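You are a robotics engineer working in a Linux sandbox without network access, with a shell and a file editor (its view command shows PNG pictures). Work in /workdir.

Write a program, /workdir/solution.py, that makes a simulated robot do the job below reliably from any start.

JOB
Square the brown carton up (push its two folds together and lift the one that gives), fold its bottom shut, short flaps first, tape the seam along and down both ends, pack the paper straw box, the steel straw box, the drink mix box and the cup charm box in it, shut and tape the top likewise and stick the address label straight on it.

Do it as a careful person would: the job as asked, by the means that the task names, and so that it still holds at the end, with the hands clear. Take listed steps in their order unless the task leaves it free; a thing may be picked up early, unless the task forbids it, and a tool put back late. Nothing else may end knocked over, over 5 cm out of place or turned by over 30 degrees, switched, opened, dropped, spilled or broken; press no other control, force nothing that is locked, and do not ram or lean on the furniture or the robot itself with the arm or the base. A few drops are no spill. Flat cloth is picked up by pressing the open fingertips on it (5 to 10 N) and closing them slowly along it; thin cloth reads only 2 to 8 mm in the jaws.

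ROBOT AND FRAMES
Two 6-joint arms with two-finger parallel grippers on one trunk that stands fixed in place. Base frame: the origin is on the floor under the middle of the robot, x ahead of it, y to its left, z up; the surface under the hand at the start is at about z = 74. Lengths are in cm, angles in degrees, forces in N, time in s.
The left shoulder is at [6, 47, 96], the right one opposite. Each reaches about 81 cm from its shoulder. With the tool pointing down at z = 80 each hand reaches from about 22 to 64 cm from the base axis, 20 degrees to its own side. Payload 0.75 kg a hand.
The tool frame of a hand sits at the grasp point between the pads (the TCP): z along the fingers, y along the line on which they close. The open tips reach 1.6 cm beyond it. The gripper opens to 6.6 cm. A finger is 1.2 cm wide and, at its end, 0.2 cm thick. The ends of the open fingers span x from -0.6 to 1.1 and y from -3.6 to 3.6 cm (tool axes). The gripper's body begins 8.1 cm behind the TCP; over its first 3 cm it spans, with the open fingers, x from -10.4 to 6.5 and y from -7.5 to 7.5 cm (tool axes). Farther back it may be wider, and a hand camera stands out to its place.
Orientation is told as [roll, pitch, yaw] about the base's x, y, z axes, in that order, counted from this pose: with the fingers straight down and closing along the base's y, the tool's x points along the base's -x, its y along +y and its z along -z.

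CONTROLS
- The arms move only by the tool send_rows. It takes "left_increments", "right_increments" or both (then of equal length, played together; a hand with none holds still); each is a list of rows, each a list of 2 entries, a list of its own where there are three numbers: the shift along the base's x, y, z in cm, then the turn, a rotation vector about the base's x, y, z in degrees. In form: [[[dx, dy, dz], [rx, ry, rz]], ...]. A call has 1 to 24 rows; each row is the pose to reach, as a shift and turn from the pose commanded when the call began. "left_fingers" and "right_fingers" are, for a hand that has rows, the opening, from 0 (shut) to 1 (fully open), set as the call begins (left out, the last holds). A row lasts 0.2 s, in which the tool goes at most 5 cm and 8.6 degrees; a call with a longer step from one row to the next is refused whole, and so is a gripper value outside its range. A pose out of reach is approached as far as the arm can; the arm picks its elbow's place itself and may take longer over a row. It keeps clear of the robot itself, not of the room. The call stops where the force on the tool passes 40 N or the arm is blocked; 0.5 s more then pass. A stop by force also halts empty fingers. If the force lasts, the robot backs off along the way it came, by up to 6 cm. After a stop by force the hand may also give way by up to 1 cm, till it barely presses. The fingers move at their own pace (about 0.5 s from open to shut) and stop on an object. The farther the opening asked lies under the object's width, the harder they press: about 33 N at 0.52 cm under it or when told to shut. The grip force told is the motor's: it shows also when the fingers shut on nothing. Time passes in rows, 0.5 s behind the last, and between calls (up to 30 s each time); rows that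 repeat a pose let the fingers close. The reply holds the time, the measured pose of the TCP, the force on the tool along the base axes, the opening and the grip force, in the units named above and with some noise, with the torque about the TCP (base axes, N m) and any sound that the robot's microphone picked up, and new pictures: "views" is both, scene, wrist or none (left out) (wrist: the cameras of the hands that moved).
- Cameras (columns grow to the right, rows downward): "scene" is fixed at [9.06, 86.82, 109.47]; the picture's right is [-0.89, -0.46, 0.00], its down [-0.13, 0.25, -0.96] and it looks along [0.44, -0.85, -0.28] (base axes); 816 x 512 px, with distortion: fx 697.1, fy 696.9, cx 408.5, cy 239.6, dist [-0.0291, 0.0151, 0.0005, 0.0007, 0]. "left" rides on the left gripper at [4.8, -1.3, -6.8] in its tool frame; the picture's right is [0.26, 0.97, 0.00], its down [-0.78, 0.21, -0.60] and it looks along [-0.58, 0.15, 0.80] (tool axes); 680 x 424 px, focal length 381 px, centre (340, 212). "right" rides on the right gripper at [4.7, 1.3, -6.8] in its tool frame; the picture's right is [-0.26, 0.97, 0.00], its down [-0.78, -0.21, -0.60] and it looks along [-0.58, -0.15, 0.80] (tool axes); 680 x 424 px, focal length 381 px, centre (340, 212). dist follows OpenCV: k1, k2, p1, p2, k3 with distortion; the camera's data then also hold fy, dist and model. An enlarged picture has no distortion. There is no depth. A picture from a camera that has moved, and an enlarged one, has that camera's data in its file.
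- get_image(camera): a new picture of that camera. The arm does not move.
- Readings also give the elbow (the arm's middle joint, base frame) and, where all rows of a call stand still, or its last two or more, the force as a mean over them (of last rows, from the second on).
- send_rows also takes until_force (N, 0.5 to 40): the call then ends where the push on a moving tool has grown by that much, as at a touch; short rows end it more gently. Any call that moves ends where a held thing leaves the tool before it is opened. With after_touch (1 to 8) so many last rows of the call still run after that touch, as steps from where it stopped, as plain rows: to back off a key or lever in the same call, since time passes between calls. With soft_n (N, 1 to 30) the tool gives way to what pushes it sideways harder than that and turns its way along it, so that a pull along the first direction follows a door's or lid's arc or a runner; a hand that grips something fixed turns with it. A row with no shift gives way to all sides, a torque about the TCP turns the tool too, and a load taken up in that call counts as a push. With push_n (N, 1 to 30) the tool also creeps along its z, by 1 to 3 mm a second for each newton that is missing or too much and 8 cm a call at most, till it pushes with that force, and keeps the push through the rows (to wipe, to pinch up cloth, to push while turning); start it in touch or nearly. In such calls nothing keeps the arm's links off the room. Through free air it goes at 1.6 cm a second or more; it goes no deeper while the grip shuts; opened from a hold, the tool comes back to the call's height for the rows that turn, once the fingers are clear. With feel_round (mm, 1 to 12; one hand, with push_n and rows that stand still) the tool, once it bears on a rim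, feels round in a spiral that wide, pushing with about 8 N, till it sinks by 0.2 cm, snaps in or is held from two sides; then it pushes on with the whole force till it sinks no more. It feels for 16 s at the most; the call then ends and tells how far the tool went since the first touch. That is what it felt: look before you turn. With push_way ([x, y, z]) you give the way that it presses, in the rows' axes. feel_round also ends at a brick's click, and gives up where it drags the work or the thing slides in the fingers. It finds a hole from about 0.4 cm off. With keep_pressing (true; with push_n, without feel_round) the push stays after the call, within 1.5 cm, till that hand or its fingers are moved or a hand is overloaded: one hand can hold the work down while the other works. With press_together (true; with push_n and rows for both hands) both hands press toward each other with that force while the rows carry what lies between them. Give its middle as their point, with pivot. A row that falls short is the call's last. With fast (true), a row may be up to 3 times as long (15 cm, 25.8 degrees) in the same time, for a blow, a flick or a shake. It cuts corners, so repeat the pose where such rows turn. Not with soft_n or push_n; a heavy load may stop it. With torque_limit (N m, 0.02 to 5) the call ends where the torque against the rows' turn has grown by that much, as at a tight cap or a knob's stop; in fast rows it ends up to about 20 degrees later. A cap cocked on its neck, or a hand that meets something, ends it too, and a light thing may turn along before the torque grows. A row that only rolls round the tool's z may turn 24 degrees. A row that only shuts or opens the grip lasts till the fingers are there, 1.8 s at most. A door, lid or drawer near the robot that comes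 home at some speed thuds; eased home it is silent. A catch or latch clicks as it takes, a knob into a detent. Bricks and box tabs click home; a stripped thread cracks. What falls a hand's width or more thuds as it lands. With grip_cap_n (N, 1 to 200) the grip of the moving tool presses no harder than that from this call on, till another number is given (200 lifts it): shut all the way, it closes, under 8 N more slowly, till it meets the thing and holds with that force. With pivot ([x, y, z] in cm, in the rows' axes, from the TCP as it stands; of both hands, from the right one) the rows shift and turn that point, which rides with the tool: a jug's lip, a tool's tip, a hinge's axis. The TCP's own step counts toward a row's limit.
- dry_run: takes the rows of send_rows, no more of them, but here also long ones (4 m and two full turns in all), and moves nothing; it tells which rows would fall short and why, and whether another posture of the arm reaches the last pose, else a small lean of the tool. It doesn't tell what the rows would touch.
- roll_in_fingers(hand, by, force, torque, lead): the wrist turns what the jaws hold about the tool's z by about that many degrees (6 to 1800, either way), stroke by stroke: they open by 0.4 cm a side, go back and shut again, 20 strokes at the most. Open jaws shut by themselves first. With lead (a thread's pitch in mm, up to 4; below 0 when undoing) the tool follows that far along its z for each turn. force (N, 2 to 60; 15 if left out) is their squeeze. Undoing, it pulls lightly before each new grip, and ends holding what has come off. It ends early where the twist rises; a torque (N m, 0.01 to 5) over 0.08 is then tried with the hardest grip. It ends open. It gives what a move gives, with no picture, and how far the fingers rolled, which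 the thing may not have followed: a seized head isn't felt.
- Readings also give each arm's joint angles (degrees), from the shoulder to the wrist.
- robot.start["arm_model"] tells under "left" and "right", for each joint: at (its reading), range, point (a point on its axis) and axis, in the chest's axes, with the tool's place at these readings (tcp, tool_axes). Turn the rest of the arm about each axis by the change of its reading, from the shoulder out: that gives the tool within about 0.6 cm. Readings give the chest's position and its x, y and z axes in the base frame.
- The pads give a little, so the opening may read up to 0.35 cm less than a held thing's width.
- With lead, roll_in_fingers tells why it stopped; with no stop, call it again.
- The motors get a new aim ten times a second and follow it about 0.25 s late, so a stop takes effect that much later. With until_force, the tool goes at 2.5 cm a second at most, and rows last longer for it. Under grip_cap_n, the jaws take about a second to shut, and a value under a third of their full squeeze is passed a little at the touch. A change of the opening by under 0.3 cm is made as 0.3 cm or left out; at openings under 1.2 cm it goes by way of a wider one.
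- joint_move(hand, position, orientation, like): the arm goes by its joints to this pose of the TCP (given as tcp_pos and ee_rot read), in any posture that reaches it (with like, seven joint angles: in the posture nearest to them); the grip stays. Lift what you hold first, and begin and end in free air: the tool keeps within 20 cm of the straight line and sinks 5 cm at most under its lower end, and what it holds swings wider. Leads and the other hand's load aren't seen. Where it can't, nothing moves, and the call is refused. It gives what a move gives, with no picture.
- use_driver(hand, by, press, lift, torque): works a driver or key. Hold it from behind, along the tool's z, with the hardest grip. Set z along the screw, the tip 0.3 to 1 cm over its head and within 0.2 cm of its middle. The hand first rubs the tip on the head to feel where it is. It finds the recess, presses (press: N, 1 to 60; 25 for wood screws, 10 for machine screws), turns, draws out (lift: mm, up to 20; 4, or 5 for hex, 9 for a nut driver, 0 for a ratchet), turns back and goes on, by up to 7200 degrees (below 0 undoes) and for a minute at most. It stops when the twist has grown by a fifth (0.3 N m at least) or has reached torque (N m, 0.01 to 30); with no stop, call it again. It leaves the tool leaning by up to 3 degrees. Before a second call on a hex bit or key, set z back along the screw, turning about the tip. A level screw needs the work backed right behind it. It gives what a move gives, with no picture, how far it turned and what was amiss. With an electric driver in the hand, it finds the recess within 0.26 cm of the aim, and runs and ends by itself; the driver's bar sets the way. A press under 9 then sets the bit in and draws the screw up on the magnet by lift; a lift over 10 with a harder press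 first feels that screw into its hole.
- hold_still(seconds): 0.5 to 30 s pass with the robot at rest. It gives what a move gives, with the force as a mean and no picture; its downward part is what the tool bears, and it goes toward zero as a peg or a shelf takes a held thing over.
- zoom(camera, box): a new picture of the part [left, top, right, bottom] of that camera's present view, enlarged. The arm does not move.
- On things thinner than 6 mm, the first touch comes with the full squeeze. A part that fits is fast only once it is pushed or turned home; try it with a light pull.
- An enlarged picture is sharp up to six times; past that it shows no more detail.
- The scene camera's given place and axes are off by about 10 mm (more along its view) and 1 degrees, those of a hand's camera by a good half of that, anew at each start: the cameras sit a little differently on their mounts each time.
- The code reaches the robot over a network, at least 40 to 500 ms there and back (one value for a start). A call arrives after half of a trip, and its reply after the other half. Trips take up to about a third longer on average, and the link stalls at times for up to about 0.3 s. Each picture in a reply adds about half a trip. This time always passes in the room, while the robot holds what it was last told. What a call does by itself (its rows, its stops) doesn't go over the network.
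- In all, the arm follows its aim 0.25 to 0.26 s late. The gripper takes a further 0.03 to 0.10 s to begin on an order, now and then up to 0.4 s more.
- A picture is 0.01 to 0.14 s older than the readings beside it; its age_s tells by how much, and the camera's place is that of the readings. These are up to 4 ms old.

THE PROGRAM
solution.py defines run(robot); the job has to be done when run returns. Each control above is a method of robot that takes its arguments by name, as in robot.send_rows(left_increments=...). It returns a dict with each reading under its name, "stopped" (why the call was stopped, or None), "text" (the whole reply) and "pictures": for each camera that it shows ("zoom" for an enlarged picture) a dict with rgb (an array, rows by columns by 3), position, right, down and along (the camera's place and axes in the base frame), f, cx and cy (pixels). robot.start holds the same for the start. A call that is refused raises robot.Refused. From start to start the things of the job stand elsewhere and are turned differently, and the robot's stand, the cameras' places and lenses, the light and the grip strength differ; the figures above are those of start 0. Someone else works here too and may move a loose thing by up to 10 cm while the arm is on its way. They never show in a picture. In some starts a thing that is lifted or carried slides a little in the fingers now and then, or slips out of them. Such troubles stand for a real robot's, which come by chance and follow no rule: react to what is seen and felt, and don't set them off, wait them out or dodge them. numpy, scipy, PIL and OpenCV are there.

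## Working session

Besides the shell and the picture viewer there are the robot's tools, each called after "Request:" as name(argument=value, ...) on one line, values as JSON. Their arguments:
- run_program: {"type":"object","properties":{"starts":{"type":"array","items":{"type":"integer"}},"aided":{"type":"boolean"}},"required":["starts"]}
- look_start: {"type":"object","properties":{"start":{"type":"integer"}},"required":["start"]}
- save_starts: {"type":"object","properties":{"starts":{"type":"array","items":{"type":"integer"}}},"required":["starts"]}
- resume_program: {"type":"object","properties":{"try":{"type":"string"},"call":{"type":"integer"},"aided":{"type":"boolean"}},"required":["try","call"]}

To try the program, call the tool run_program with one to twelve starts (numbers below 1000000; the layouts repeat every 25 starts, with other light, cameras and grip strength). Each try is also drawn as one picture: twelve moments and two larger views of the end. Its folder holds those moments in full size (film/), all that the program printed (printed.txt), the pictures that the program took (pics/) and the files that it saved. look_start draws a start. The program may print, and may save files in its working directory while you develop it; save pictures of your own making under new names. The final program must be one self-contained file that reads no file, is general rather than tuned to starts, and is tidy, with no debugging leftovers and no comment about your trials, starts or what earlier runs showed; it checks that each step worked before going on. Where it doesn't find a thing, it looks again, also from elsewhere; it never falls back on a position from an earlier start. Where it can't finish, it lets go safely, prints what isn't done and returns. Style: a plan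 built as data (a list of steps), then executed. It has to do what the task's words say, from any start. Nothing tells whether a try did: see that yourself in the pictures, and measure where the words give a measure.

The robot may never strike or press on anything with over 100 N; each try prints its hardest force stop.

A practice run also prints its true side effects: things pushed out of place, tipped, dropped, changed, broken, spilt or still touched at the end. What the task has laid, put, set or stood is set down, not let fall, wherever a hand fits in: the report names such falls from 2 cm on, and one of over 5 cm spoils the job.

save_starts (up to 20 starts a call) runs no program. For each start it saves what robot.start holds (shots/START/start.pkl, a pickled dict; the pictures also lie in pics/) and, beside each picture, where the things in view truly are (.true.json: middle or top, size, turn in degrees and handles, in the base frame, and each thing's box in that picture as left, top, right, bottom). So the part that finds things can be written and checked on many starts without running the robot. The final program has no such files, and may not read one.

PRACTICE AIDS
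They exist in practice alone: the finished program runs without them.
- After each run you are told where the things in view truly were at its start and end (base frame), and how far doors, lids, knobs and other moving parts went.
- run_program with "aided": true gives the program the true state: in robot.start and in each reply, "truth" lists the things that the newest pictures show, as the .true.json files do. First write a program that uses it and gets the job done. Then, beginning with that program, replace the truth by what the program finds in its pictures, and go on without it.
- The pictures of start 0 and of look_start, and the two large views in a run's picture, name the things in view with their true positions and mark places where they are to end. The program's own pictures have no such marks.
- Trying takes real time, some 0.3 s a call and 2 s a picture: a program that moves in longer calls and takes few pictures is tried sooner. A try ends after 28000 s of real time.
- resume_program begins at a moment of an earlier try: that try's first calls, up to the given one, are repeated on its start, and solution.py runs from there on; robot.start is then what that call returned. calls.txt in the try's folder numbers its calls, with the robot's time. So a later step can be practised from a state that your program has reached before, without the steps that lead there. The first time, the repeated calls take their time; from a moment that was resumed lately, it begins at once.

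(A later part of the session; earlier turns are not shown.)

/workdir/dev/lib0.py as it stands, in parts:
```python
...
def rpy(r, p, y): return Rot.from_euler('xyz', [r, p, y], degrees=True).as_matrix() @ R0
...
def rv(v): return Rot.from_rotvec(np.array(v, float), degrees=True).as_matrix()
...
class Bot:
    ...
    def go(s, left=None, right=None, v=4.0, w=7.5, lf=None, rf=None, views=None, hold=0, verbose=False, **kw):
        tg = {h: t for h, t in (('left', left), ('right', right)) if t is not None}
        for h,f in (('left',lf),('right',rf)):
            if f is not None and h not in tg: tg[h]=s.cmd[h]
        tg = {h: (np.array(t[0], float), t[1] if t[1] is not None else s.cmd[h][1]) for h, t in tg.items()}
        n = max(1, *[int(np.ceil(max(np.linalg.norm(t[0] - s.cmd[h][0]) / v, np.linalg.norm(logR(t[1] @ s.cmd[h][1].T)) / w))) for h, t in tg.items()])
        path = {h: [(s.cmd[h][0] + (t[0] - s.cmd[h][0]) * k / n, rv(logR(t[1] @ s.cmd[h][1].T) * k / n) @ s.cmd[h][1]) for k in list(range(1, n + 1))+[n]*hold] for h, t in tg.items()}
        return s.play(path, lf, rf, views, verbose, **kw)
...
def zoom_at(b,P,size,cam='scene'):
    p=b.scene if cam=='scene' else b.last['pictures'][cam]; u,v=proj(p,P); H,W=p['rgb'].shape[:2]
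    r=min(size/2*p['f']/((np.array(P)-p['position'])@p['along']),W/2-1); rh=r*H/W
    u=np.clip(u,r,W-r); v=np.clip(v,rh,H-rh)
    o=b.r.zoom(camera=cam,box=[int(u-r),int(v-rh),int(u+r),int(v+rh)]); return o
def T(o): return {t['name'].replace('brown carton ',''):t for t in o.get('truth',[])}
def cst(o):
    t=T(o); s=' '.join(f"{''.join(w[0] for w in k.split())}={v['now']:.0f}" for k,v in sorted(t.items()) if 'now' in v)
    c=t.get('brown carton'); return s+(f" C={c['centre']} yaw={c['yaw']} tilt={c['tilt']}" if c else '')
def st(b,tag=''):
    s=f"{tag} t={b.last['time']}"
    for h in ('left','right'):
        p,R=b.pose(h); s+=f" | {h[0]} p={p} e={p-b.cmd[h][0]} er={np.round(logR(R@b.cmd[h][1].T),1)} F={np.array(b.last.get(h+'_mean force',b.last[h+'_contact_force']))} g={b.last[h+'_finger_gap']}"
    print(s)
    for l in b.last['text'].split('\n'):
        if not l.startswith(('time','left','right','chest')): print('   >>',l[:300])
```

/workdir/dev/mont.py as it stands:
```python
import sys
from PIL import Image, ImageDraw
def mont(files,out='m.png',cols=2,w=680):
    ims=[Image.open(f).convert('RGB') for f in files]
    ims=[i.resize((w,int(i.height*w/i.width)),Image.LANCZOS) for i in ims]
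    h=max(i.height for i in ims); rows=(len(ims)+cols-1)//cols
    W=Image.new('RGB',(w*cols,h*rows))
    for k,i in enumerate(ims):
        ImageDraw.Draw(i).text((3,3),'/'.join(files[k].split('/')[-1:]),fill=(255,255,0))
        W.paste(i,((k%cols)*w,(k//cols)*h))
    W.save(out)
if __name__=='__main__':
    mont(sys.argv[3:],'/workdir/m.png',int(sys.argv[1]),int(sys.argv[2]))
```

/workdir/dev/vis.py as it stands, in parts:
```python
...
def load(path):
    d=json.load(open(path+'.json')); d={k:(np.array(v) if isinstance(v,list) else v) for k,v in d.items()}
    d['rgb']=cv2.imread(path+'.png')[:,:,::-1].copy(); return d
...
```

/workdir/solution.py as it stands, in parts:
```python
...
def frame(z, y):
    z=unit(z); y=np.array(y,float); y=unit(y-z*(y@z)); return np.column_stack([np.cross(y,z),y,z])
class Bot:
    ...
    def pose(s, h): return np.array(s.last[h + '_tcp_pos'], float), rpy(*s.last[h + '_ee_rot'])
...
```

```bash
cd /workdir/runs/008_start0/pics; head -10 ../printed.txt | cut -c1-260;  python3 ../../../dev/mont.py 2 600 $(ls *zoom.png | tail -6) 
```

```text
 t=8.2 | l p=[50.5  16.34 75.78] e=[0.42 1.44 0.09] er=[-0.2  1.3  1.1] F=[-9.39 10.34  5.77] g=5.29 | r p=[ 47.04 -20.73  75.69] e=[-0.02 -1.02  0.51] er=[ 0.1  1.7 -0. ] F=[-8.23 -6.9   4.75] g=5.29
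1 t=9.5 | l p=[50.47 15.85 75.79] e=[0.43 1.45 0.1 ] er=[-0.1  1.4  1.1] F=[-9.9  10.93  6.38] g=5.29 | r p=[ 47.08 -20.32  75.69] e=[-0.02 -1.11  0.51] er=[ 0.1  1.8 -0.2] F=[-8.36 -7.24  6.05] g=5.29
bbf=0 btf=0 bw=178 fbf=0 ftf=0 lbf=0 ltf=0 lw=2 rbf=-0 C=[49.3, 5.0, 74.2] yaw=-95.0 tilt=0
2 t=11.1 | l p=[50.52 15.83 75.79] e=[0.52 1.93 0.1 ] er=[0.2 1.6 1.2] F=[-12.87  13.99   8.14] g=5.25 | r p=[ 47.16 -20.33  75.69] e=[ 0.02 -1.62  0.51] er=[-0.1  2.  -0.2] F=[-10.01 -10.32   7.89] g=5.26
bbf=0 btf=0 bw=178 fbf=0 ftf=0 lbf=0 ltf=0 lw=2 rbf=-0 C=[49.3, 5.0, 74.2] yaw=-95.0 tilt=0
3 t=12.6 | l p=[50.59 15.82 75.77] e=[0.64 2.41 0.08] er=[0.6 1.9 1.1] F=[-15.46  16.9   10.14] g=5.21 | r p=[ 47.21 -20.3   75.65] e=[ 0.02 -2.09  0.47] er=[-0.4  2.1 -0.3] F=[-14.45 -14.28  10.58] g=5.21
bbf=0 btf=0 bw=178 fbf=0 ftf=0 lbf=0 ltf=0 lw=2 rbf=-0 C=[49.3, 5.0, 74.2] yaw=-95.0 tilt=0
4 t=14.2 | l p=[50.77 15.77 75.76] e=[0.86 2.86 0.07] er=[1.  1.8 1.2] F=[-16.66  19.77  11.8 ] g=5.19 | r p=[ 47.3  -20.3   75.67] e=[ 0.07 -2.59  0.49] er=[-0.7  2.3 -0.2] F=[-17.93 -18.15  14.16] g=5.14
bbf=0 btf=0 bw=178 fbf=0 ftf=0 lbf=0 ltf=0 lw=2 rbf=-0 C=[49.5, 5.0, 74.2] yaw=-95.0 tilt=0
5 t=15.9 | l p=[50.78 15.75 75.79] e=[0.87 2.84 0.1 ] er=[1.  1.8 1.3] F=[-15.15  18.32  11.88] g=5.19 | r p=[ 47.33 -20.31  75.74] e=[ 0.1  -2.64 -0.53] er=[-1.2  2.5 -0.4] F=[ -7.68 -12.88   0.54] g=5.29
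```

View /workdir/m.png

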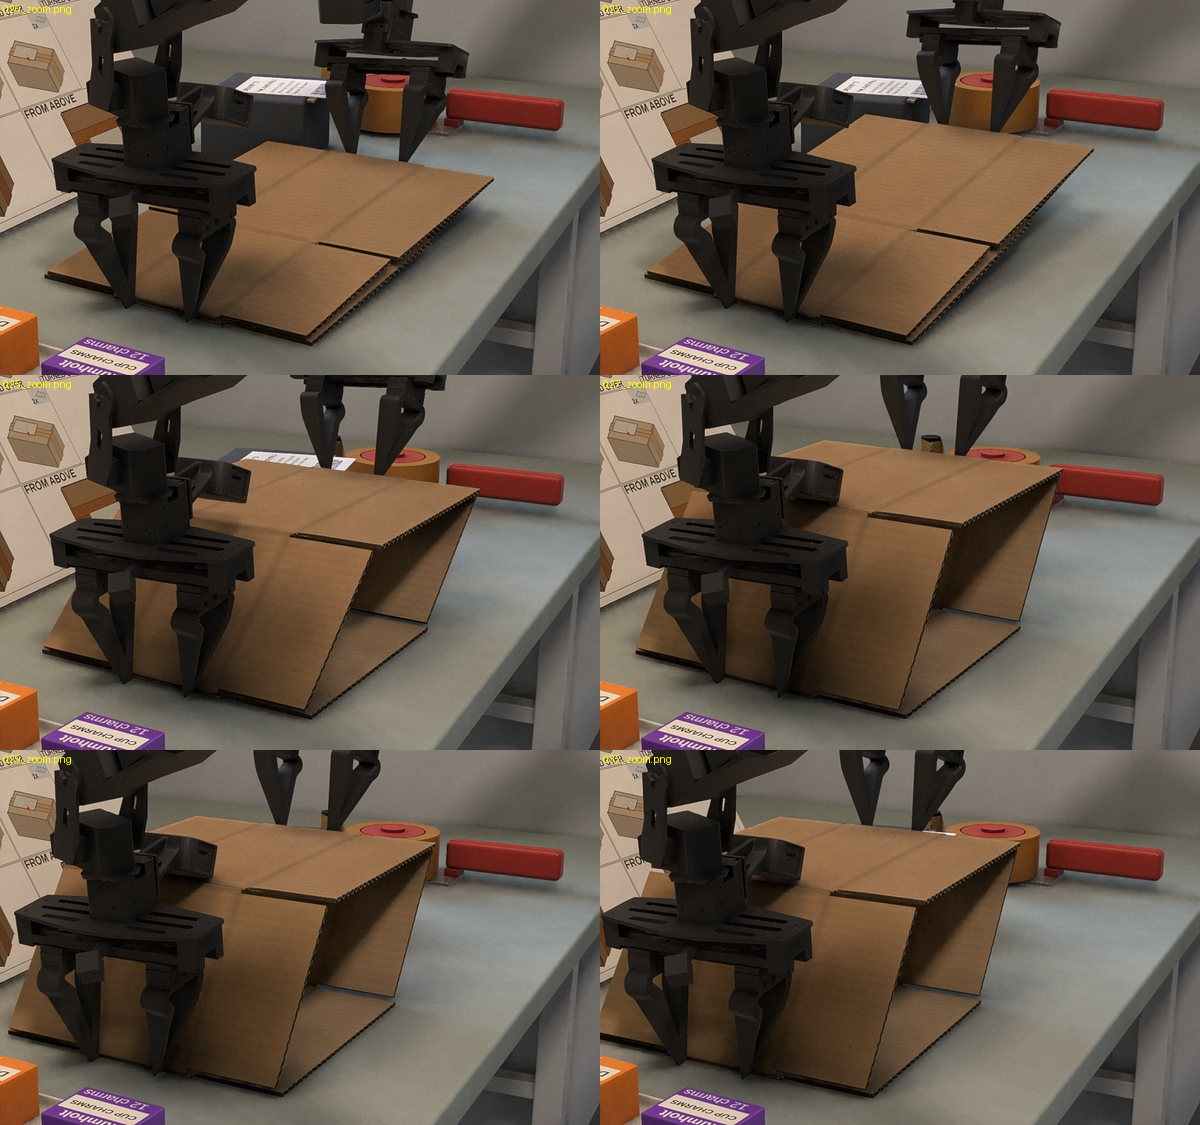

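```bash
cd /workdir; cat > dev/e1.py <<'E'
def run(robot):
    b=Bot(robot); b.scene=robot.start['pictures']['scene']
    c=T(robot.start)['brown carton']; C=np.array(c['centre']); C[2]=74; Rc=rv([0,0,c['yaw']+90]); v,u,z=Rc.T
    RL=Rc@rv([-5,0,0])@rpy(0,0,-90); RR=Rc@rv([22,0,0])@rpy(0,0,90)
    def tip(P,R): return (P-1.6*R[:,2],R)
    b.go(left=tip(C+13*u+10*z,RL),right=tip(C-26.5*u+15*z,RR),hold=2,lf=.8,rf=.8)
    b.go(left=tip(C+13*u+.1*z,RL),right=tip(C-26.5*u-.3*z,RR),hold=2,v=2)
    b.go(left=tip(C+8*u+.1*z,RL),right=tip(C-22*u-.3*z,RR),hold=2,v=1)
    def rt(a,r=12): 
        A=np.radians(a); return tip(C-(10.5+r*np.cos(A))*u+(12.5*np.sin(A)-.3)*z,RR)
    for a in (10,20,35,45):
        b.go(right=rt(a,11.5),v=1)
    print(cst(zoom_at(b,C-7*u+5*z,50)))
    C=C-7*u-4*v; RL=Rc@rv([-42,0,0])@rpy(0,0,-90)
    b.go(left=tip(C+9*u+.5*z,RL),right=rt(50),v=1,w=4,hold=2); st(b); print(cst(zoom_at(b,C+5*z,50)))
    for x in (-14,-10,-7):
        b.go(right=tip(C+x*u+11.5*z,RR),hold=2,v=1); st(b,x); print(cst(zoom_at(b,C+5*z,50)))
        b.go(right=tip(C+(x-9)*u+10*z,RR),hold=4,v=2); st(b,'back'); print(cst(zoom_at(b,C+5*z,50)))
    b.last=robot.hold_still(seconds=20); print(cst(zoom_at(b,C+5*z,50)))
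E
cat dev/lib0.py dev/e1.py > solution.py
```

```text
(no output)
```

Request:
run_program(starts=[0], aided=true)

```text
start 0: the program ran to its end; ended at 57 s after 24 calls; force stops 0; side effects: parcel is still touched; parcel left is still touched; picture: runs/009_start0/film.png
truly, at the start (base frame, cm): brown carton middle [49.2, 4.8, 74.2], turned -95.0 degrees; paper straw box middle [52.5, 44.5, 76.0], turned -4.0 degrees; brown carton inside top [45.0, 5.1, 81.3], turned -95.0 degrees; steel straw box middle [52.0, 37.3, 75.6], turned -4.0 degrees; drink mix box middle [56.7, 29.6, 76.2], turned -4.0 degrees; cup charm box middle [46.3, 30.3, 75.9], turned -4.0 degrees; address label middle [59.3, -26.8, 81.5], turned -80.0 degrees; brown carton back bottom flap middle [39.7, -8.4, 75.1], turned to 0.0 degrees (shut 90.0, open 0.0); brown carton right bottom flap middle [39.8, -12.0, 74.4], turned to -0.0 degrees (shut 90.0, open 0.0); brown carton front bottom flap middle [40.8, 5.5, 74.2], turned to 0.0 degrees (shut 90.0, open 0.0); brown carton left bottom flap middle [41.5, 9.0, 74.8], turned to 0.0 degrees (shut 90.0, open 0.0); white goods tray middle [52.0, 37.2, 74.6], turned -94.0 degrees; brown carton back wall middle [48.0, -9.1, 75.1], turned to 178.0 degrees (shut 90.0, open 0.0); brown carton left wall middle [49.5, 8.3, 74.8], turned to 2.0 degrees (shut 90.0, open 0.0); brown carton back top flap middle [56.4, -9.9, 75.1], turned to 0.0 degrees (shut 90.0, open 0.0); brown carton front top flap middle [57.5, 4.1, 74.2], turned to 0.0 degrees (shut 90.0, open 0.0)
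truly, at the end (base frame, cm): brown carton middle [44.5, -2.7, 74.5], turned -93.0 degrees; paper straw box middle [52.5, 44.5, 76.0], turned -4.0 degrees; brown carton inside top [40.0, -2.4, 81.6], turned -93.0 degrees; steel straw box middle [52.0, 37.3, 75.6], turned -4.0 degrees; drink mix box middle [56.7, 29.6, 76.2], turned -4.0 degrees; cup charm box middle [46.3, 30.3, 75.9], turned -4.0 degrees; address label middle [59.3, -26.8, 81.5], turned -80.0 degrees; brown carton back wall middle [43.5, -14.3, 82.7], turned to 146.4 degrees (shut 90.0, open 0.0); brown carton right wall middle [43.4, -19.1, 78.5], turned to 33.6 degrees (shut 90.0, open 0.0); brown carton left wall middle [44.6, 2.1, 78.8], turned to 33.6 degrees (shut 90.0, open 0.0); brown carton back bottom flap middle [35.2, -13.8, 82.4], turned to 0.0 degrees (shut 90.0, open 0.0); brown carton back top flap middle [51.9, -14.8, 83.0], turned to 0.0 degrees (shut 90.0, open 0.0); brown carton left top flap middle [52.6, 1.6, 79.0], turned to 0.0 degrees (shut 90.0, open 0.0); brown carton right bottom flap middle [35.4, -18.6, 78.2], turned to -0.0 degrees (shut 90.0, open 0.0); brown carton left bottom flap middle [36.6, 2.5, 78.5], turned to 0.0 degrees (shut 90.0, open 0.0); brown carton front top flap middle [52.8, -3.2, 74.9], turned to 1.1 degrees (shut 90.0, open 0.0)
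truly, parts that move: brown carton back bottom flap turns from 90 (shut) to 0 (open) degrees: 0 at the start, 0 to 0 on the way, 0 at the end; brown carton right bottom flap turns from 90 (shut) to 0 (open) degrees: -0 at the start, -0 to -0 on the way, -0 at the end; brown carton front bottom flap turns from 90 (shut) to 0 (open) degrees: 0 at the start, 0 to 0.6 on the way, 0.6 at the end; brown carton left bottom flap turns from 90 (shut) to 0 (open) degrees: 0 at the start, 0 to 0 on the way, 0 at the end; brown carton back wall turns from 90 (shut) to 0 (open) degrees: 178 at the start, 113 to 178 on the way, 146.4 at the end; brown carton left wall turns from 90 (shut) to 0 (open) degrees: 2 at the start, 2 to 67 on the way, 33.6 at the end; brown carton back top flap turns from 90 (shut) to 0 (open) degrees: 0 at the start, 0 to 0 on the way, 0 at the end; brown carton front top flap turns from 90 (shut) to 0 (open) degrees: 0 at the start, 0 to 1.3 on the way, 1.1 at the end
btf=0 bw=178 fbf=0 ftf=0 lbf=0 ltf=0 lw=2 rbf=-0 C=[49.7, 5.2, 76.2] yaw=-95.0 tilt=11
 t=17.3 | l p=[47.91 11.21 75.96] e=[2.43 3.   0.27] er=[-0.  -0.2  2.8] F=[ 5.34 10.11  7.58] g=5.26 | r p=[ 43.33 -21.96  84.66] e=[ 0.36 -1.39 -0.1 ] er=[-0.7  2.2 -0.3] F=[ 7.75 -2.12  1.65] g=5.29
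bbf=-0 btf=0 bw=136 ftf=1 lbf=0 ltf=0 lw=44 rbf=-0 rw=44 C=[46.4, -0.4, 74.4] yaw=-95.0 tilt=1
-14 t=19.7 | l p=[47.61 10.89 75.94] e=[2.13 2.68 0.25] er=[-0.1  0.   2.5] F=[3.31 8.81 7.23] g=5.29 | r p=[ 44.13 -18.08  87.84] e=[ 0.8  -1.71  0.86] er=[ 0.5  1.4 -1.3] F=[ -6.38 -10.44   7.71] g=5.31
bbf=-0 btf=0 bw=113 lbf=0 ltf=0 lw=67 rbf=-0 rtf=-0 rw=67 C=[46.5, -0.8, 74.5] yaw=-96.0 tilt=2
back t=22.4 | l p=[45.87  8.93 75.93] e=[0.39 0.72 0.24] er=[-0.6  0.6  0.4] F=[0.58 2.43 4.93] g=5.29 | r p=[ 42.18 -25.43  85.28] e=[-0.37 -0.1  -0.2 ] er=[0.1 2.8 0.5] F=[ 9.46  3.99 -3.15] g=5.29
bbf=0 btf=0 bw=146 ftf=1 lbf=0 ltf=0 lw=34 rbf=-0 rw=34 C=[44.5, -2.7, 74.5] yaw=-93.0 tilt=2
-10 t=26.6 | l p=[45.88  8.93 75.93] e=[0.4  0.72 0.24] er=[-0.7  0.6  0.4] F=[0.39 2.78 5.72] g=5.29 | r p=[ 43.38 -12.92  87.16] e=[-0.3  -0.54  0.18] er=[0.1 2.  0.6] F=[-8.02 -6.96  0.23] g=5.29
bbf=0 btf=0 bw=146 ftf=1 lbf=0 ltf=0 lw=34 rbf=-0 rw=34 C=[44.5, -2.7, 74.5] yaw=-93.0 tilt=2
back t=29.3 | l p=[45.88  8.93 75.92] e=[0.4  0.72 0.23] er=[-0.7  0.6  0.5] F=[-0.03  2.59  5.91] g=5.29 | r p=[ 42.49 -21.49  85.17] e=[-0.41 -0.14 -0.31] er=[-0.1  2.8  0.6] F=[ 9.03  5.13 -3.41] g=5.29
bbf=0 btf=0 bw=146 ftf=1 lbf=0 ltf=0 lw=34 rbf=-0 rw=34 C=[44.5, -2.7, 74.5] yaw=-93.0 tilt=2
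-7 t=33.3 | l p=[45.88  8.94 75.92] e=[0.4  0.73 0.23] er=[-0.7  0.6  0.5] F=[0.35 2.71 5.4 ] g=5.29 | r p=[43.63 -9.97 87.11] e=[-0.31 -0.57  0.13] er=[-0.   2.1  0.6] F=[-8.74 -7.53  0.39] g=5.29
bbf=0 btf=0 bw=146 fbf=1 ftf=1 lbf=0 ltf=0 lw=34 rw=34 C=[44.5, -2.7, 74.5] yaw=-93.0 tilt=2
back t=36.0 | l p=[45.88  8.94 75.92] e=[0.4  0.73 0.23] er=[-0.7  0.6  0.5] F=[0.03 2.92 5.16] g=5.29 | r p=[ 42.71 -18.6   85.09] e=[-0.45 -0.24 -0.39] er=[-0.3  2.8  0.5] F=[ 9.14  5.89 -3.24] g=5.29
bbf=0 btf=0 bw=146 ftf=1 lbf=0 ltf=0 lw=34 rbf=-0 rw=34 C=[44.5, -2.7, 74.5] yaw=-93.0 tilt=2
bbf=0 btf=0 bw=146 ftf=1 lbf=0 ltf=0 lw=34 rbf=-0 rw=34 C=[44.5, -2.7, 74.5] yaw=-93.0 tilt=2
```

```bash
cd /workdir/runs/009_start0/pics; python3 ../../../dev/mont.py 2 600 $(ls *zoom.png | head -4) 
```

```text
(no output)
```

View /workdir/m.png

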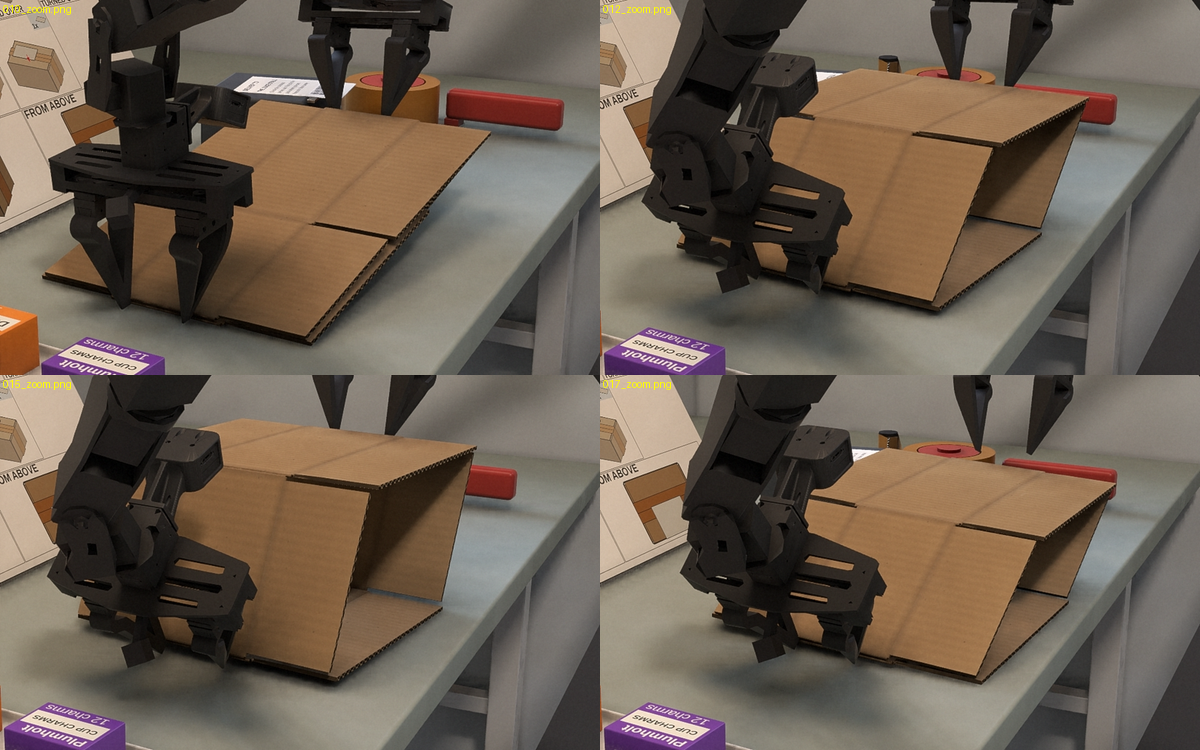

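```bash
cd /workdir
cat > dev/p0_math.py <<'E'
import cv2
import numpy as np
from scipy import ndimage, optimize
from scipy.spatial.transform import Rotation

# ---------------------------------------------------------------- geometry

X, Y, Z = np.eye(3)
TABLE = 74.0
TOOL_DOWN = np.diag([-1.0, 1.0, -1.0])
HANDS = ("left", "right")


def vec(*values):
    return np.array(values, float)


def unit(v):
    return np.asarray(v, float) / np.linalg.norm(v)


def turn(axis, degrees=1.0):
    """Rotation matrix of the rotation vector axis * degrees."""
    return Rotation.from_rotvec(np.asarray(axis, float) * degrees, degrees=True).as_matrix()


def turn_vector(rot):
    return Rotation.from_matrix(rot).as_rotvec(degrees=True)


def sind(degrees):
    return np.sin(np.radians(degrees))


def cosd(degrees):
    return np.cos(np.radians(degrees))


def atand(y, x):
    return np.degrees(np.arctan2(y, x))


def wrap(degrees, period=360.0):
    return (degrees + period / 2) % period - period / 2


def aim(along, camera_side):
    """Tool axes with the fingers along `along` and the hand camera toward `camera_side`."""
    z = unit(along)
    x = unit(camera_side - z * (camera_side @ z))
    return np.column_stack([x, np.cross(z, x), z])


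class Pose:
    """A rigid frame; `@` chains frames or carries points into the parent frame."""

    def __init__(self, p=(0, 0, 0), r=np.eye(3)):
        self.p, self.r = np.array(p, float), np.array(r, float)

    def __matmul__(self, other):
        if isinstance(other, Pose):
            return Pose(self.p + self.r @ other.p, self.r @ other.r)
        return np.asarray(other, float) @ self.r.T + self.p

    def __add__(self, shift):
        return Pose(self.p + shift, self.r)

    def inv(self):
        return Pose(-self.r.T @ self.p, self.r.T)

    def turned(self, rot, about):
        return Pose(about + rot @ (self.p - about), rot @ self.r)

    def toward(self, other, share):
        return Pose(self.p + share * (other.p - self.p), turn(turn_vector(other.r @ self.r.T), share) @ self.r)

    def gap(self, other):
        """Distance and angle to another pose."""
        return np.linalg.norm(other.p - self.p), np.linalg.norm(turn_vector(other.r @ self.r.T))

    @property
    def yaw(self):
        return atand(self.r[1, 0], self.r[0, 0])


def level(p, yaw):
    return Pose(p, turn(Z, yaw))


# ---------------------------------------------------------------- the arms' kinematics

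SHOULDER = {"left": vec(6, 47, 96), "right": vec(6, -47, 96)}
MIRROR = {"left": vec(-1, 1, 1, -1, 1, -1), "right": np.ones(6)}
UPPER_ARM, FOREARM, HAND_LENGTH = vec(5.955, 0, 30), 30.0, 19.97
WRIST_ZERO = np.array([[0.0, 0, 1], [0, 1, 0], [-1, 0, 0]])
JOINT_LOW, JOINT_HIGH = vec(-175, -104, 2, -175, -105, -175), vec(175, 70, 178, 175, 126, 175)


def forward(hand, joints):
    q = joints * MIRROR[hand]
    upper = turn(Z, q[0]) @ turn(Y, q[1])
    fore = upper @ turn(Y, q[2] - 90)
    tool = fore @ turn(X, q[3]) @ turn(Y, q[4]) @ turn(X, q[5]) @ WRIST_ZERO
    return Pose(SHOULDER[hand] + upper @ UPPER_ARM + FOREARM * fore[:, 0] + HAND_LENGTH * tool[:, 2], tool)


def inverse(hand, pose, near=None):
    """Joint angles for a tool pose, with the wrist bent down, or else in the posture nearest to `near`."""
    wrist = pose.p - HAND_LENGTH * pose.r[:, 2] - SHOULDER[hand]
    upper, span = np.linalg.norm(UPPER_ARM), np.linalg.norm(wrist)
    offset = atand(UPPER_ARM[0], UPPER_ARM[2])
    bend = np.degrees(np.arccos(np.clip((span**2 - upper**2 - FOREARM**2) / (2 * upper * FOREARM), -1, 1)))
    pitch = atand(np.hypot(wrist[0], wrist[1]), wrist[2]) - atand(FOREARM * sind(bend), upper + FOREARM * cosd(bend))
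    arm = [atand(wrist[1], wrist[0]), pitch - offset, bend + offset]
    m = (turn(Z, arm[0]) @ turn(Y, arm[1] + arm[2] - 90)).T @ pose.r @ WRIST_ZERO.T
    roll, nod, spin = atand(m[1, 0], -m[2, 0]), atand(np.hypot(m[1, 0], m[2, 0]), m[0, 0]), atand(m[0, 1], m[0, 2])
    options = [MIRROR[hand] * vec(*arm, *wrap(w)) for w in (vec(roll, nod, spin), vec(roll + 180, -nod, spin + 180))]
    return options[0] if near is None else min(options, key=lambda q: np.abs(wrap(q - near)).sum())


def reachable(hand, pose, margin=4.0):
    q = inverse(hand, pose)
    inside = np.all(q > JOINT_LOW + margin) and np.all(q < JOINT_HIGH - margin)
    return inside and q[2] > 22 and forward(hand, q).gap(pose)[0] < 0.01
E
cat > dev/devlib.py <<'E'

import pickle, base64
np.set_printoptions(precision=2, suppress=True, linewidth=200)
def rpy(r, p, y): return Rotation.from_euler('xyz', [r, p, y], degrees=True).as_matrix() @ TOOL_DOWN
def T(o): return {t['name'].replace('brown carton ',''):t for t in o.get('truth',[])}
def cst(o):
    t=T(o); s=' '.join(f"{''.join(w[0] for w in k.split())}={v['now']:.0f}" for k,v in sorted(t.items()) if 'now' in v)
    c=t.get('brown carton'); return s+(f" C={c['centre']} yaw={c['yaw']} tilt={c['tilt']}" if c else '')
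E
cat > dev/e1.py <<'E'
def run(robot):
    rng=np.random.default_rng(0); last=robot.start; log=[]
    def meas(h): return Pose(last[h+'_tcp_pos'],rpy(*last[h+'_ee_rot']))
    cmd={h:meas(h) for h in HANDS}
    for k in range(70):
        args={}; new={}
        for h in HANDS:
            s=1 if h=='left' else -1
            while True:
                if k%3==0: t=Pose([rng.uniform(35,55),s*rng.uniform(14,40),rng.uniform(95,110)],turn(Z,-s*rng.uniform(0,90))@turn(Y,rng.uniform(-35,15))@TOOL_DOWN)
                else: t=Pose(cmd[h].p+rng.normal(size=3)*(1.5 if k%3==1 else .5),turn(rng.normal(size=3)*(4 if k%3==1 else 1.5))@cmd[h].r)
                if reachable(h,t) and inverse(h,t)[4]>25: break
            new[h]=t
        n=int(max(max(cmd[h].gap(new[h])[0]/4,cmd[h].gap(new[h])[1]/7) for h in HANDS))+1
        for h in HANDS:
            P=[cmd[h].toward(new[h],(i+1)/n) for i in range(n)]+[new[h]]*(2 if k%2 else 0)
            args[h+'_increments']=[[(p.p-cmd[h].p).tolist(),turn_vector(p.r@cmd[h].r.T).tolist()] for p in P]
        last=robot.send_rows(**args); cmd=new
        if last['stopped']: print(last['stopped']); break
        log.append((k,{h:(cmd[h].p,cmd[h].r) for h in HANDS},{a:b for a,b in last.items() if a not in('pictures',)}))
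    pickle.dump(log,open('log.pkl','wb'))
E
cat dev/p0_math.py dev/devlib.py dev/e1.py > solution.py; python3 - <<'E'
exec(open('/workdir/solution.py').read())
print(inverse('right',Pose([41.35,-28.8,85.98],rpy(.1,-29.1,.3))), inverse('left',Pose([38.48, 34.01, 106.68],rpy(0.4, 1.0, -0.1))))
E
```

```text
[ 35.24   8.51 126.89 -40.11  25.48  68.64] [21.8  -1.13 90.11 -0.   92.1  21.7 ]
```

Request:
run_program(starts=[3,31,57])

```text
start 3: the program ran to its end; ended at 107 s after 70 calls; force stops 0; side effects: none; picture: runs/010_start3/film.png
truly, at the start (base frame, cm): brown carton middle [50.5, -6.6, 74.2], turned -79.0 degrees; paper straw box middle [49.5, 36.3, 76.0], turned -6.0 degrees; brown carton inside top [46.4, -7.4, 81.3], turned -79.0 degrees; steel straw box middle [48.8, 29.1, 75.6], turned -6.0 degrees; drink mix box middle [53.1, 21.2, 76.2], turned -6.0 degrees; cup charm box middle [42.8, 22.3, 75.9], turned -6.0 degrees; address label middle [59.2, -37.1, 81.5], turned -80.0 degrees; brown carton left bottom flap middle [42.0, -4.7, 74.8], turned to 0.0 degrees (shut 90.0, open 0.0); brown carton front bottom flap middle [42.3, -8.2, 74.2], turned to 0.0 degrees (shut 90.0, open 0.0); white goods tray middle [48.7, 29.0, 74.6], turned -96.0 degrees; brown carton back bottom flap middle [45.1, -21.9, 75.1], turned to 0.0 degrees (shut 90.0, open 0.0); brown carton left wall middle [49.8, -3.1, 74.8], turned to 2.0 degrees (shut 90.0, open 0.0); brown carton back wall middle [53.3, -20.3, 75.1], turned to 178.0 degrees (shut 90.0, open 0.0); brown carton left top flap middle [57.6, -1.5, 74.8], turned to 0.0 degrees (shut 90.0, open 0.0); brown carton front top flap middle [58.7, -4.9, 74.2], turned to 0.0 degrees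 (shut 90.0, open 0.0)
truly, at the end (base frame, cm): brown carton middle [50.5, -6.6, 74.2], turned -79.0 degrees; paper straw box middle [49.5, 36.3, 76.0], turned -6.0 degrees; brown carton inside top [46.4, -7.4, 81.3], turned -79.0 degrees; steel straw box middle [48.8, 29.1, 75.6], turned -6.0 degrees; drink mix box middle [53.1, 21.2, 76.2], turned -6.0 degrees; cup charm box middle [42.8, 22.3, 75.9], turned -6.0 degrees; address label middle [59.2, -37.1, 81.5], turned -80.0 degrees; brown carton back bottom flap middle [45.1, -21.9, 75.1], turned to 0.0 degrees (shut 90.0, open 0.0); brown carton front bottom flap middle [42.3, -8.2, 74.2], turned to 0.0 degrees (shut 90.0, open 0.0); brown carton left bottom flap middle [42.0, -4.7, 74.8], turned to 0.0 degrees (shut 90.0, open 0.0); brown carton back wall middle [53.3, -20.3, 75.1], turned to 178.0 degrees (shut 90.0, open 0.0); white goods tray middle [48.7, 29.0, 74.6], turned -96.0 degrees; brown carton left wall middle [49.8, -3.1, 74.8], turned to 2.0 degrees (shut 90.0, open 0.0); brown carton back top flap middle [61.5, -18.6, 75.1], turned to 0.0 degrees (shut 90.0, open 0.0); brown carton front top flap middle [58.7, -4.9, 74.2], turned to 0.0 degrees (shut 90.0, open 0.0); brown carton left top flap middle [57.6, -1.5, 74.8], turned to 0.0 degrees (shut 90.0, open 0.0)
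truly, parts that move: brown carton left bottom flap turns from 90 (shut) to 0 (open) degrees: 0 at the start, 0 to 0 on the way, 0 at the end; brown carton front bottom flap turns from 90 (shut) to 0 (open) degrees: 0 at the start, 0 to 0 on the way, 0 at the end; brown carton back bottom flap turns from 90 (shut) to 0 (open) degrees: 0 at the start, 0 to 0 on the way, 0 at the end; brown carton left wall turns from 90 (shut) to 0 (open) degrees: 2 at the start, 2 to 2 on the way, 2 at the end; brown carton back wall turns from 90 (shut) to 0 (open) degrees: 178 at the start, 178 to 178 on the way, 178 at the end; brown carton left top flap turns from 90 (shut) to 0 (open) degrees: 0 at the start, 0 to 0 on the way, 0 at the end; brown carton front top flap turns from 90 (shut) to 0 (open) degrees: 0 at the start, 0 to 0 on the way, 0 at the end; brown carton back top flap turns from 90 (shut) to 0 (open) degrees: 0 at the start, 0 to 0 on the way, 0 at the end

start 31: the program ran to its end; ended at 111 s after 70 calls; force stops 0; side effects: none; picture: runs/010_start31/film.png
truly, at the start (base frame, cm): brown carton middle [46.4, 9.2, 74.2], turned -80.0 degrees; paper straw box middle [45.8, 50.0, 76.0], turned -7.0 degrees; brown carton inside top [42.3, 8.4, 81.3], turned -80.0 degrees; steel straw box middle [44.9, 42.8, 75.6], turned -7.0 degrees; drink mix box middle [49.2, 34.8, 76.2], turned -7.0 degrees; cup charm box middle [38.9, 36.1, 75.9], turned -7.0 degrees; address label middle [54.4, -22.0, 81.5], turned -90.0 degrees; red tape gun middle [44.9, -39.5, 76.9], turned 5.0 degrees; white goods tray middle [44.9, 42.7, 74.6], turned -97.0 degrees; brown carton left wall middle [45.8, 12.6, 74.8], turned to 2.0 degrees (shut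 90.0, open 0.0); brown carton left top flap middle [53.7, 14.0, 74.8], turned to 0.0 degrees (shut 90.0, open 0.0); brown carton left bottom flap middle [37.9, 11.2, 74.8], turned to 0.0 degrees (shut 90.0, open 0.0); brown carton front top flap middle [54.7, 10.6, 74.2], turned to 0.0 degrees (shut 90.0, open 0.0); brown carton front bottom flap middle [38.2, 7.7, 74.2], turned to 0.0 degrees (shut 90.0, open 0.0); yellow t-shirt middle [63.6, 66.8, 77.2], its own corners (two of the hem, then the upper outer ends) [[64.0, 58.9, 74.1], [63.2, 66.1, 74.1], [73.4, 71.7, 74.1], [55.9, 61.3, 74.1]], the middle of its top edge [65.9, 75.2, 74.5], 21% lying open
truly, at the end (base frame, cm): brown carton middle [46.4, 9.2, 74.2], turned -80.0 degrees; paper straw box middle [45.8, 50.0, 76.0], turned -7.0 degrees; brown carton inside top [42.3, 8.4, 81.3], turned -80.0 degrees; steel straw box middle [44.9, 42.8, 75.6], turned -7.0 degrees; drink mix box middle [49.2, 34.8, 76.2], turned -7.0 degrees; cup charm box middle [38.9, 36.1, 75.9], turned -7.0 degrees; address label middle [54.4, -22.0, 81.5], turned -90.0 degrees; brown carton back bottom flap middle [40.6, -6.1, 75.1], turned to 0.0 degrees (shut 90.0, open 0.0); brown carton right wall middle [49.5, -8.1, 74.4], turned to 2.0 degrees (shut 90.0, open 0.0); label feeder middle [57.0, -22.0, 77.7], turned -90.0 degrees; brown carton back wall middle [48.9, -4.6, 75.1], turned to 178.0 degrees (shut 90.0, open 0.0); brown carton left wall middle [45.8, 12.6, 74.8], turned to 2.0 degrees (shut 90.0, open 0.0); brown carton left top flap middle [53.7, 14.0, 74.8], turned to 0.0 degrees (shut 90.0, open 0.0); brown carton left bottom flap middle [37.9, 11.2, 74.8], turned to 0.0 degrees (shut 90.0, open 0.0); brown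 carton front top flap middle [54.7, 10.6, 74.2], turned to 0.0 degrees (shut 90.0, open 0.0); white goods tray middle [44.9, 42.7, 74.6], turned -97.0 degrees
truly, parts that move: brown carton left wall turns from 90 (shut) to 0 (open) degrees: 2 at the start, 2 to 2 on the way, 2 at the end; brown carton left top flap turns from 90 (shut) to 0 (open) degrees: 0 at the start, 0 to 0 on the way, 0 at the end; brown carton left bottom flap turns from 90 (shut) to 0 (open) degrees: 0 at the start, 0 to 0 on the way, 0 at the end; brown carton front top flap turns from 90 (shut) to 0 (open) degrees: 0 at the start, 0 to 0 on the way, 0 at the end; brown carton front bottom flap turns from 90 (shut) to 0 (open) degrees: 0 at the start, 0 to 0 on the way, 0 at the end; brown carton back wall turns from 90 (shut) to 0 (open) degrees: 178 at the start, 178 to 178 on the way, 178 at the end; brown carton back top flap turns from 90 (shut) to 0 (open) degrees: 0 at the start, 0 to 0 on the way, 0 at the end; brown carton back bottom flap turns from 90 (shut) to 0 (open) degrees: 0 at the start, 0 to 0 on the way, 0 at the end

start 57: the program ran to its end; ended at 117 s after 70 calls; force stops 0; side effects: none; picture: runs/010_start57/film.png
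truly, at the start (base frame, cm): brown carton middle [47.3, -5.5, 74.2], turned -83.0 degrees; paper straw box middle [47.1, 36.3, 76.0], turned 12.0 degrees; brown carton inside top [43.1, -6.0, 81.3], turned -83.0 degrees; steel straw box middle [48.6, 29.2, 75.6], turned 12.0 degrees; drink mix box middle [55.2, 23.1, 76.2], turned 12.0 degrees; cup charm box middle [45.1, 20.9, 75.9], turned 12.0 degrees; address label middle [58.3, -37.3, 81.5], turned -86.0 degrees; brown carton front bottom flap middle [39.0, -6.5, 74.2], turned to 0.0 degrees (shut 90.0, open 0.0); brown carton left bottom flap middle [39.0, -3.0, 74.8], turned to 0.0 degrees (shut 90.0, open 0.0); brown carton back bottom flap middle [40.6, -20.4, 75.1], turned to 0.0 degrees (shut 90.0, open 0.0); brown carton left wall middle [46.9, -2.0, 74.8], turned to 2.0 degrees (shut 90.0, open 0.0); brown carton back wall middle [49.0, -19.4, 75.1], turned to 178.0 degrees (shut 90.0, open 0.0); brown carton left top flap middle [54.8, -1.1, 74.8], turned to 0.0 degrees (shut 90.0, open 0.0); brown carton front top flap middle [55.6, -4.5, 74.2], turned to 0.0 degrees (shut 90.0, open 0.0); brown carton back top flap middle [57.3, -18.4, 75.1], turned to 0.0 degrees (shut 90.0, open 0.0); white goods tray middle [48.6, 29.1, 74.6], turned -78.0 degrees
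truly, at the end (base frame, cm): brown carton middle [47.3, -5.5, 74.2], turned -83.0 degrees; paper straw box middle [47.1, 36.3, 76.0], turned 12.0 degrees; brown carton inside top [43.1, -6.0, 81.3], turned -83.0 degrees; steel straw box middle [48.6, 29.2, 75.6], turned 12.0 degrees; drink mix box middle [55.2, 23.1, 76.2], turned 12.0 degrees; cup charm box middle [45.1, 20.9, 75.9], turned 12.0 degrees; address label middle [58.3, -37.3, 81.5], turned -86.0 degrees; brown carton back bottom flap middle [40.6, -20.4, 75.1], turned to 0.0 degrees (shut 90.0, open 0.0); brown carton back wall middle [49.0, -19.4, 75.1], turned to 178.0 degrees (shut 90.0, open 0.0); brown carton front bottom flap middle [39.0, -6.5, 74.2], turned to 0.0 degrees (shut 90.0, open 0.0); white goods tray middle [48.6, 29.1, 74.6], turned -78.0 degrees; brown carton left bottom flap middle [39.0, -3.0, 74.8], turned to 0.0 degrees (shut 90.0, open 0.0); brown carton left wall middle [46.9, -2.0, 74.8], turned to 2.0 degrees (shut 90.0, open 0.0); brown carton back top flap middle [57.3, -18.4, 75.1], turned to 0.0 degrees (shut 90.0, open 0.0); brown carton front top flap middle [55.6, -4.5, 74.2], turned to 0.0 degrees (shut 90.0, open 0.0); brown carton left top flap middle [54.8, -1.1, 74.8], turned to 0.0 degrees (shut 90.0, open 0.0)
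truly, parts that move: brown carton front bottom flap turns from 90 (shut) to 0 (open) degrees: 0 at the start, 0 to 0 on the way, 0 at the end; brown carton left bottom flap turns from 90 (shut) to 0 (open) degrees: 0 at the start, 0 to 0 on the way, 0 at the end; brown carton back bottom flap turns from 90 (shut) to 0 (open) degrees: 0 at the start, 0 to 0 on the way, 0 at the end; brown carton left wall turns from 90 (shut) to 0 (open) degrees: 2 at the start, 2 to 2 on the way, 2 at the end; brown carton back wall turns from 90 (shut) to 0 (open) degrees: 178 at the start, 178 to 178 on the way, 178 at the end; brown carton left top flap turns from 90 (shut) to 0 (open) degrees: 0 at the start, 0 to 0 on the way, 0 at the end; brown carton front top flap turns from 90 (shut) to 0 (open) degrees: 0 at the start, 0 to 0 on the way, 0 at the end; brown carton back top flap turns from 90 (shut) to 0 (open) degrees: 0 at the start, 0 to 0 on the way, 0 at the end
```

```bash
cd /workdir; cat > /tmp/a.py <<'E'
exec(open('/workdir/dev/p0_math.py').read()+open('/workdir/dev/devlib.py').read())
for s in (3,31,57):
    log=pickle.load(open(f'runs/010_start{s}/log.pkl','rb'))
    for h in HANDS:
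        Q=np.array([inverse(h,Pose(*c[h])) for k,c,o in log]); M=np.array([inverse(h,Pose(o[h+'_tcp_pos'],rpy(*o[h+'_ee_rot']))) for k,c,o in log])
        dq=np.diff(Q,axis=0); e=(Q-M)[1:]; dm=np.diff(M,axis=0)
        out=[]
        for j in range(6):
            m=abs(dm[:,j])>.4
            pos=e[m&(dm[:,j]>0),j]; neg=e[m&(dm[:,j]<0),j]
            out.append(f"{(pos.mean()-neg.mean())/2:.2f}/{(pos.mean()+neg.mean())/2:+.2f}(±{(pos.std()+neg.std())/2:.2f})")
        print(s,h,*out)
print(np.c_[dq[:12],e[:12]])
E
python3 /tmp/a.py
```

```text
3 left 0.20/+0.44(±0.17) 0.42/-0.62(±0.50) 0.37/+0.36(±0.72) 0.18/-0.90(±0.34) 0.21/-0.85(±0.71) 0.28/+0.43(±0.41)
3 right 0.20/+0.29(±0.41) 0.38/-1.09(±0.85) -0.06/+0.98(±1.59) 0.17/-0.97(±0.56) -0.10/-0.77(±1.34) 0.17/+1.27(±0.92)
31 left 0.26/+0.42(±0.29) 0.47/-0.38(±0.44) 0.45/+0.01(±0.65) 0.15/-0.71(±0.56) 0.22/-0.41(±0.60) 0.31/+0.48(±0.50)
31 right 0.26/+0.26(±0.26) 0.50/-0.51(±0.43) 0.54/-0.13(±0.60) 0.16/-0.12(±0.55) 0.18/+0.08(±0.40) 0.36/+0.16(±0.41)
57 left 0.20/+0.47(±0.20) 0.41/-0.77(±0.63) 0.35/+0.74(±0.95) 0.18/-1.00(±0.31) 0.29/-1.38(±0.85) 0.43/+0.46(±0.45)
57 right 0.11/+0.15(±0.44) 0.38/-1.10(±0.82) -0.06/+1.06(±1.66) 0.10/-1.01(±0.56) -0.12/-0.81(±1.42) 0.27/+1.20(±0.85)
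[[ -1.78  -5.07   6.86   0.15  -5.87  -1.29   0.82  -0.07   0.79  -1.6   -1.43   1.34]
 [ -0.82   2.21  -0.95   3.55   0.33  -2.72   0.67   0.61  -0.05  -1.25  -1.39   0.94]
 [-11.13  31.81 -28.44  26.75   7.57 -70.79  -0.    -1.     1.37  -0.19  -2.77  -0.97]
 [ -1.47  -2.12  -2.73  -2.96   5.32   3.39  -0.04  -2.26   1.19  -0.83  -2.17  -0.02]
 [  0.31   0.52  -3.09  -2.16   1.81   0.1    0.26  -1.79   1.84  -0.6   -2.99  -0.37]
 [ 16.64   8.27 -30.41 -27.79  29.03  90.44   0.43  -0.31   0.72  -1.26  -0.51   0.51]
 [  3.41  -1.36   1.81  -4.23  -4.44   8.05   0.42  -2.08   2.46  -1.22  -1.41   0.54]
 [  0.43  -2.2    5.68   0.26  -4.47   0.62   0.47  -1.97   1.98  -0.94  -1.14   0.67]
 [ 20.77 -23.41  35.67  -8.22 -35.08   8.88   0.47  -0.67   0.79  -1.54  -0.45   1.46]
 [ -2.76   3.8   -5.33  10.61   2.09  -8.53  -0.01   0.22  -0.25  -0.66  -0.34   0.18]
 [ -0.33  -0.48   2.65   0.03  -3.03  -2.09   0.01  -0.3    0.68  -1.08  -0.39   0.17]
 [ -5.92  36.   -44.54   2.23  24.7  -19.7    0.33   0.1   -0.49  -1.51  -0.29  -0.16]]
```

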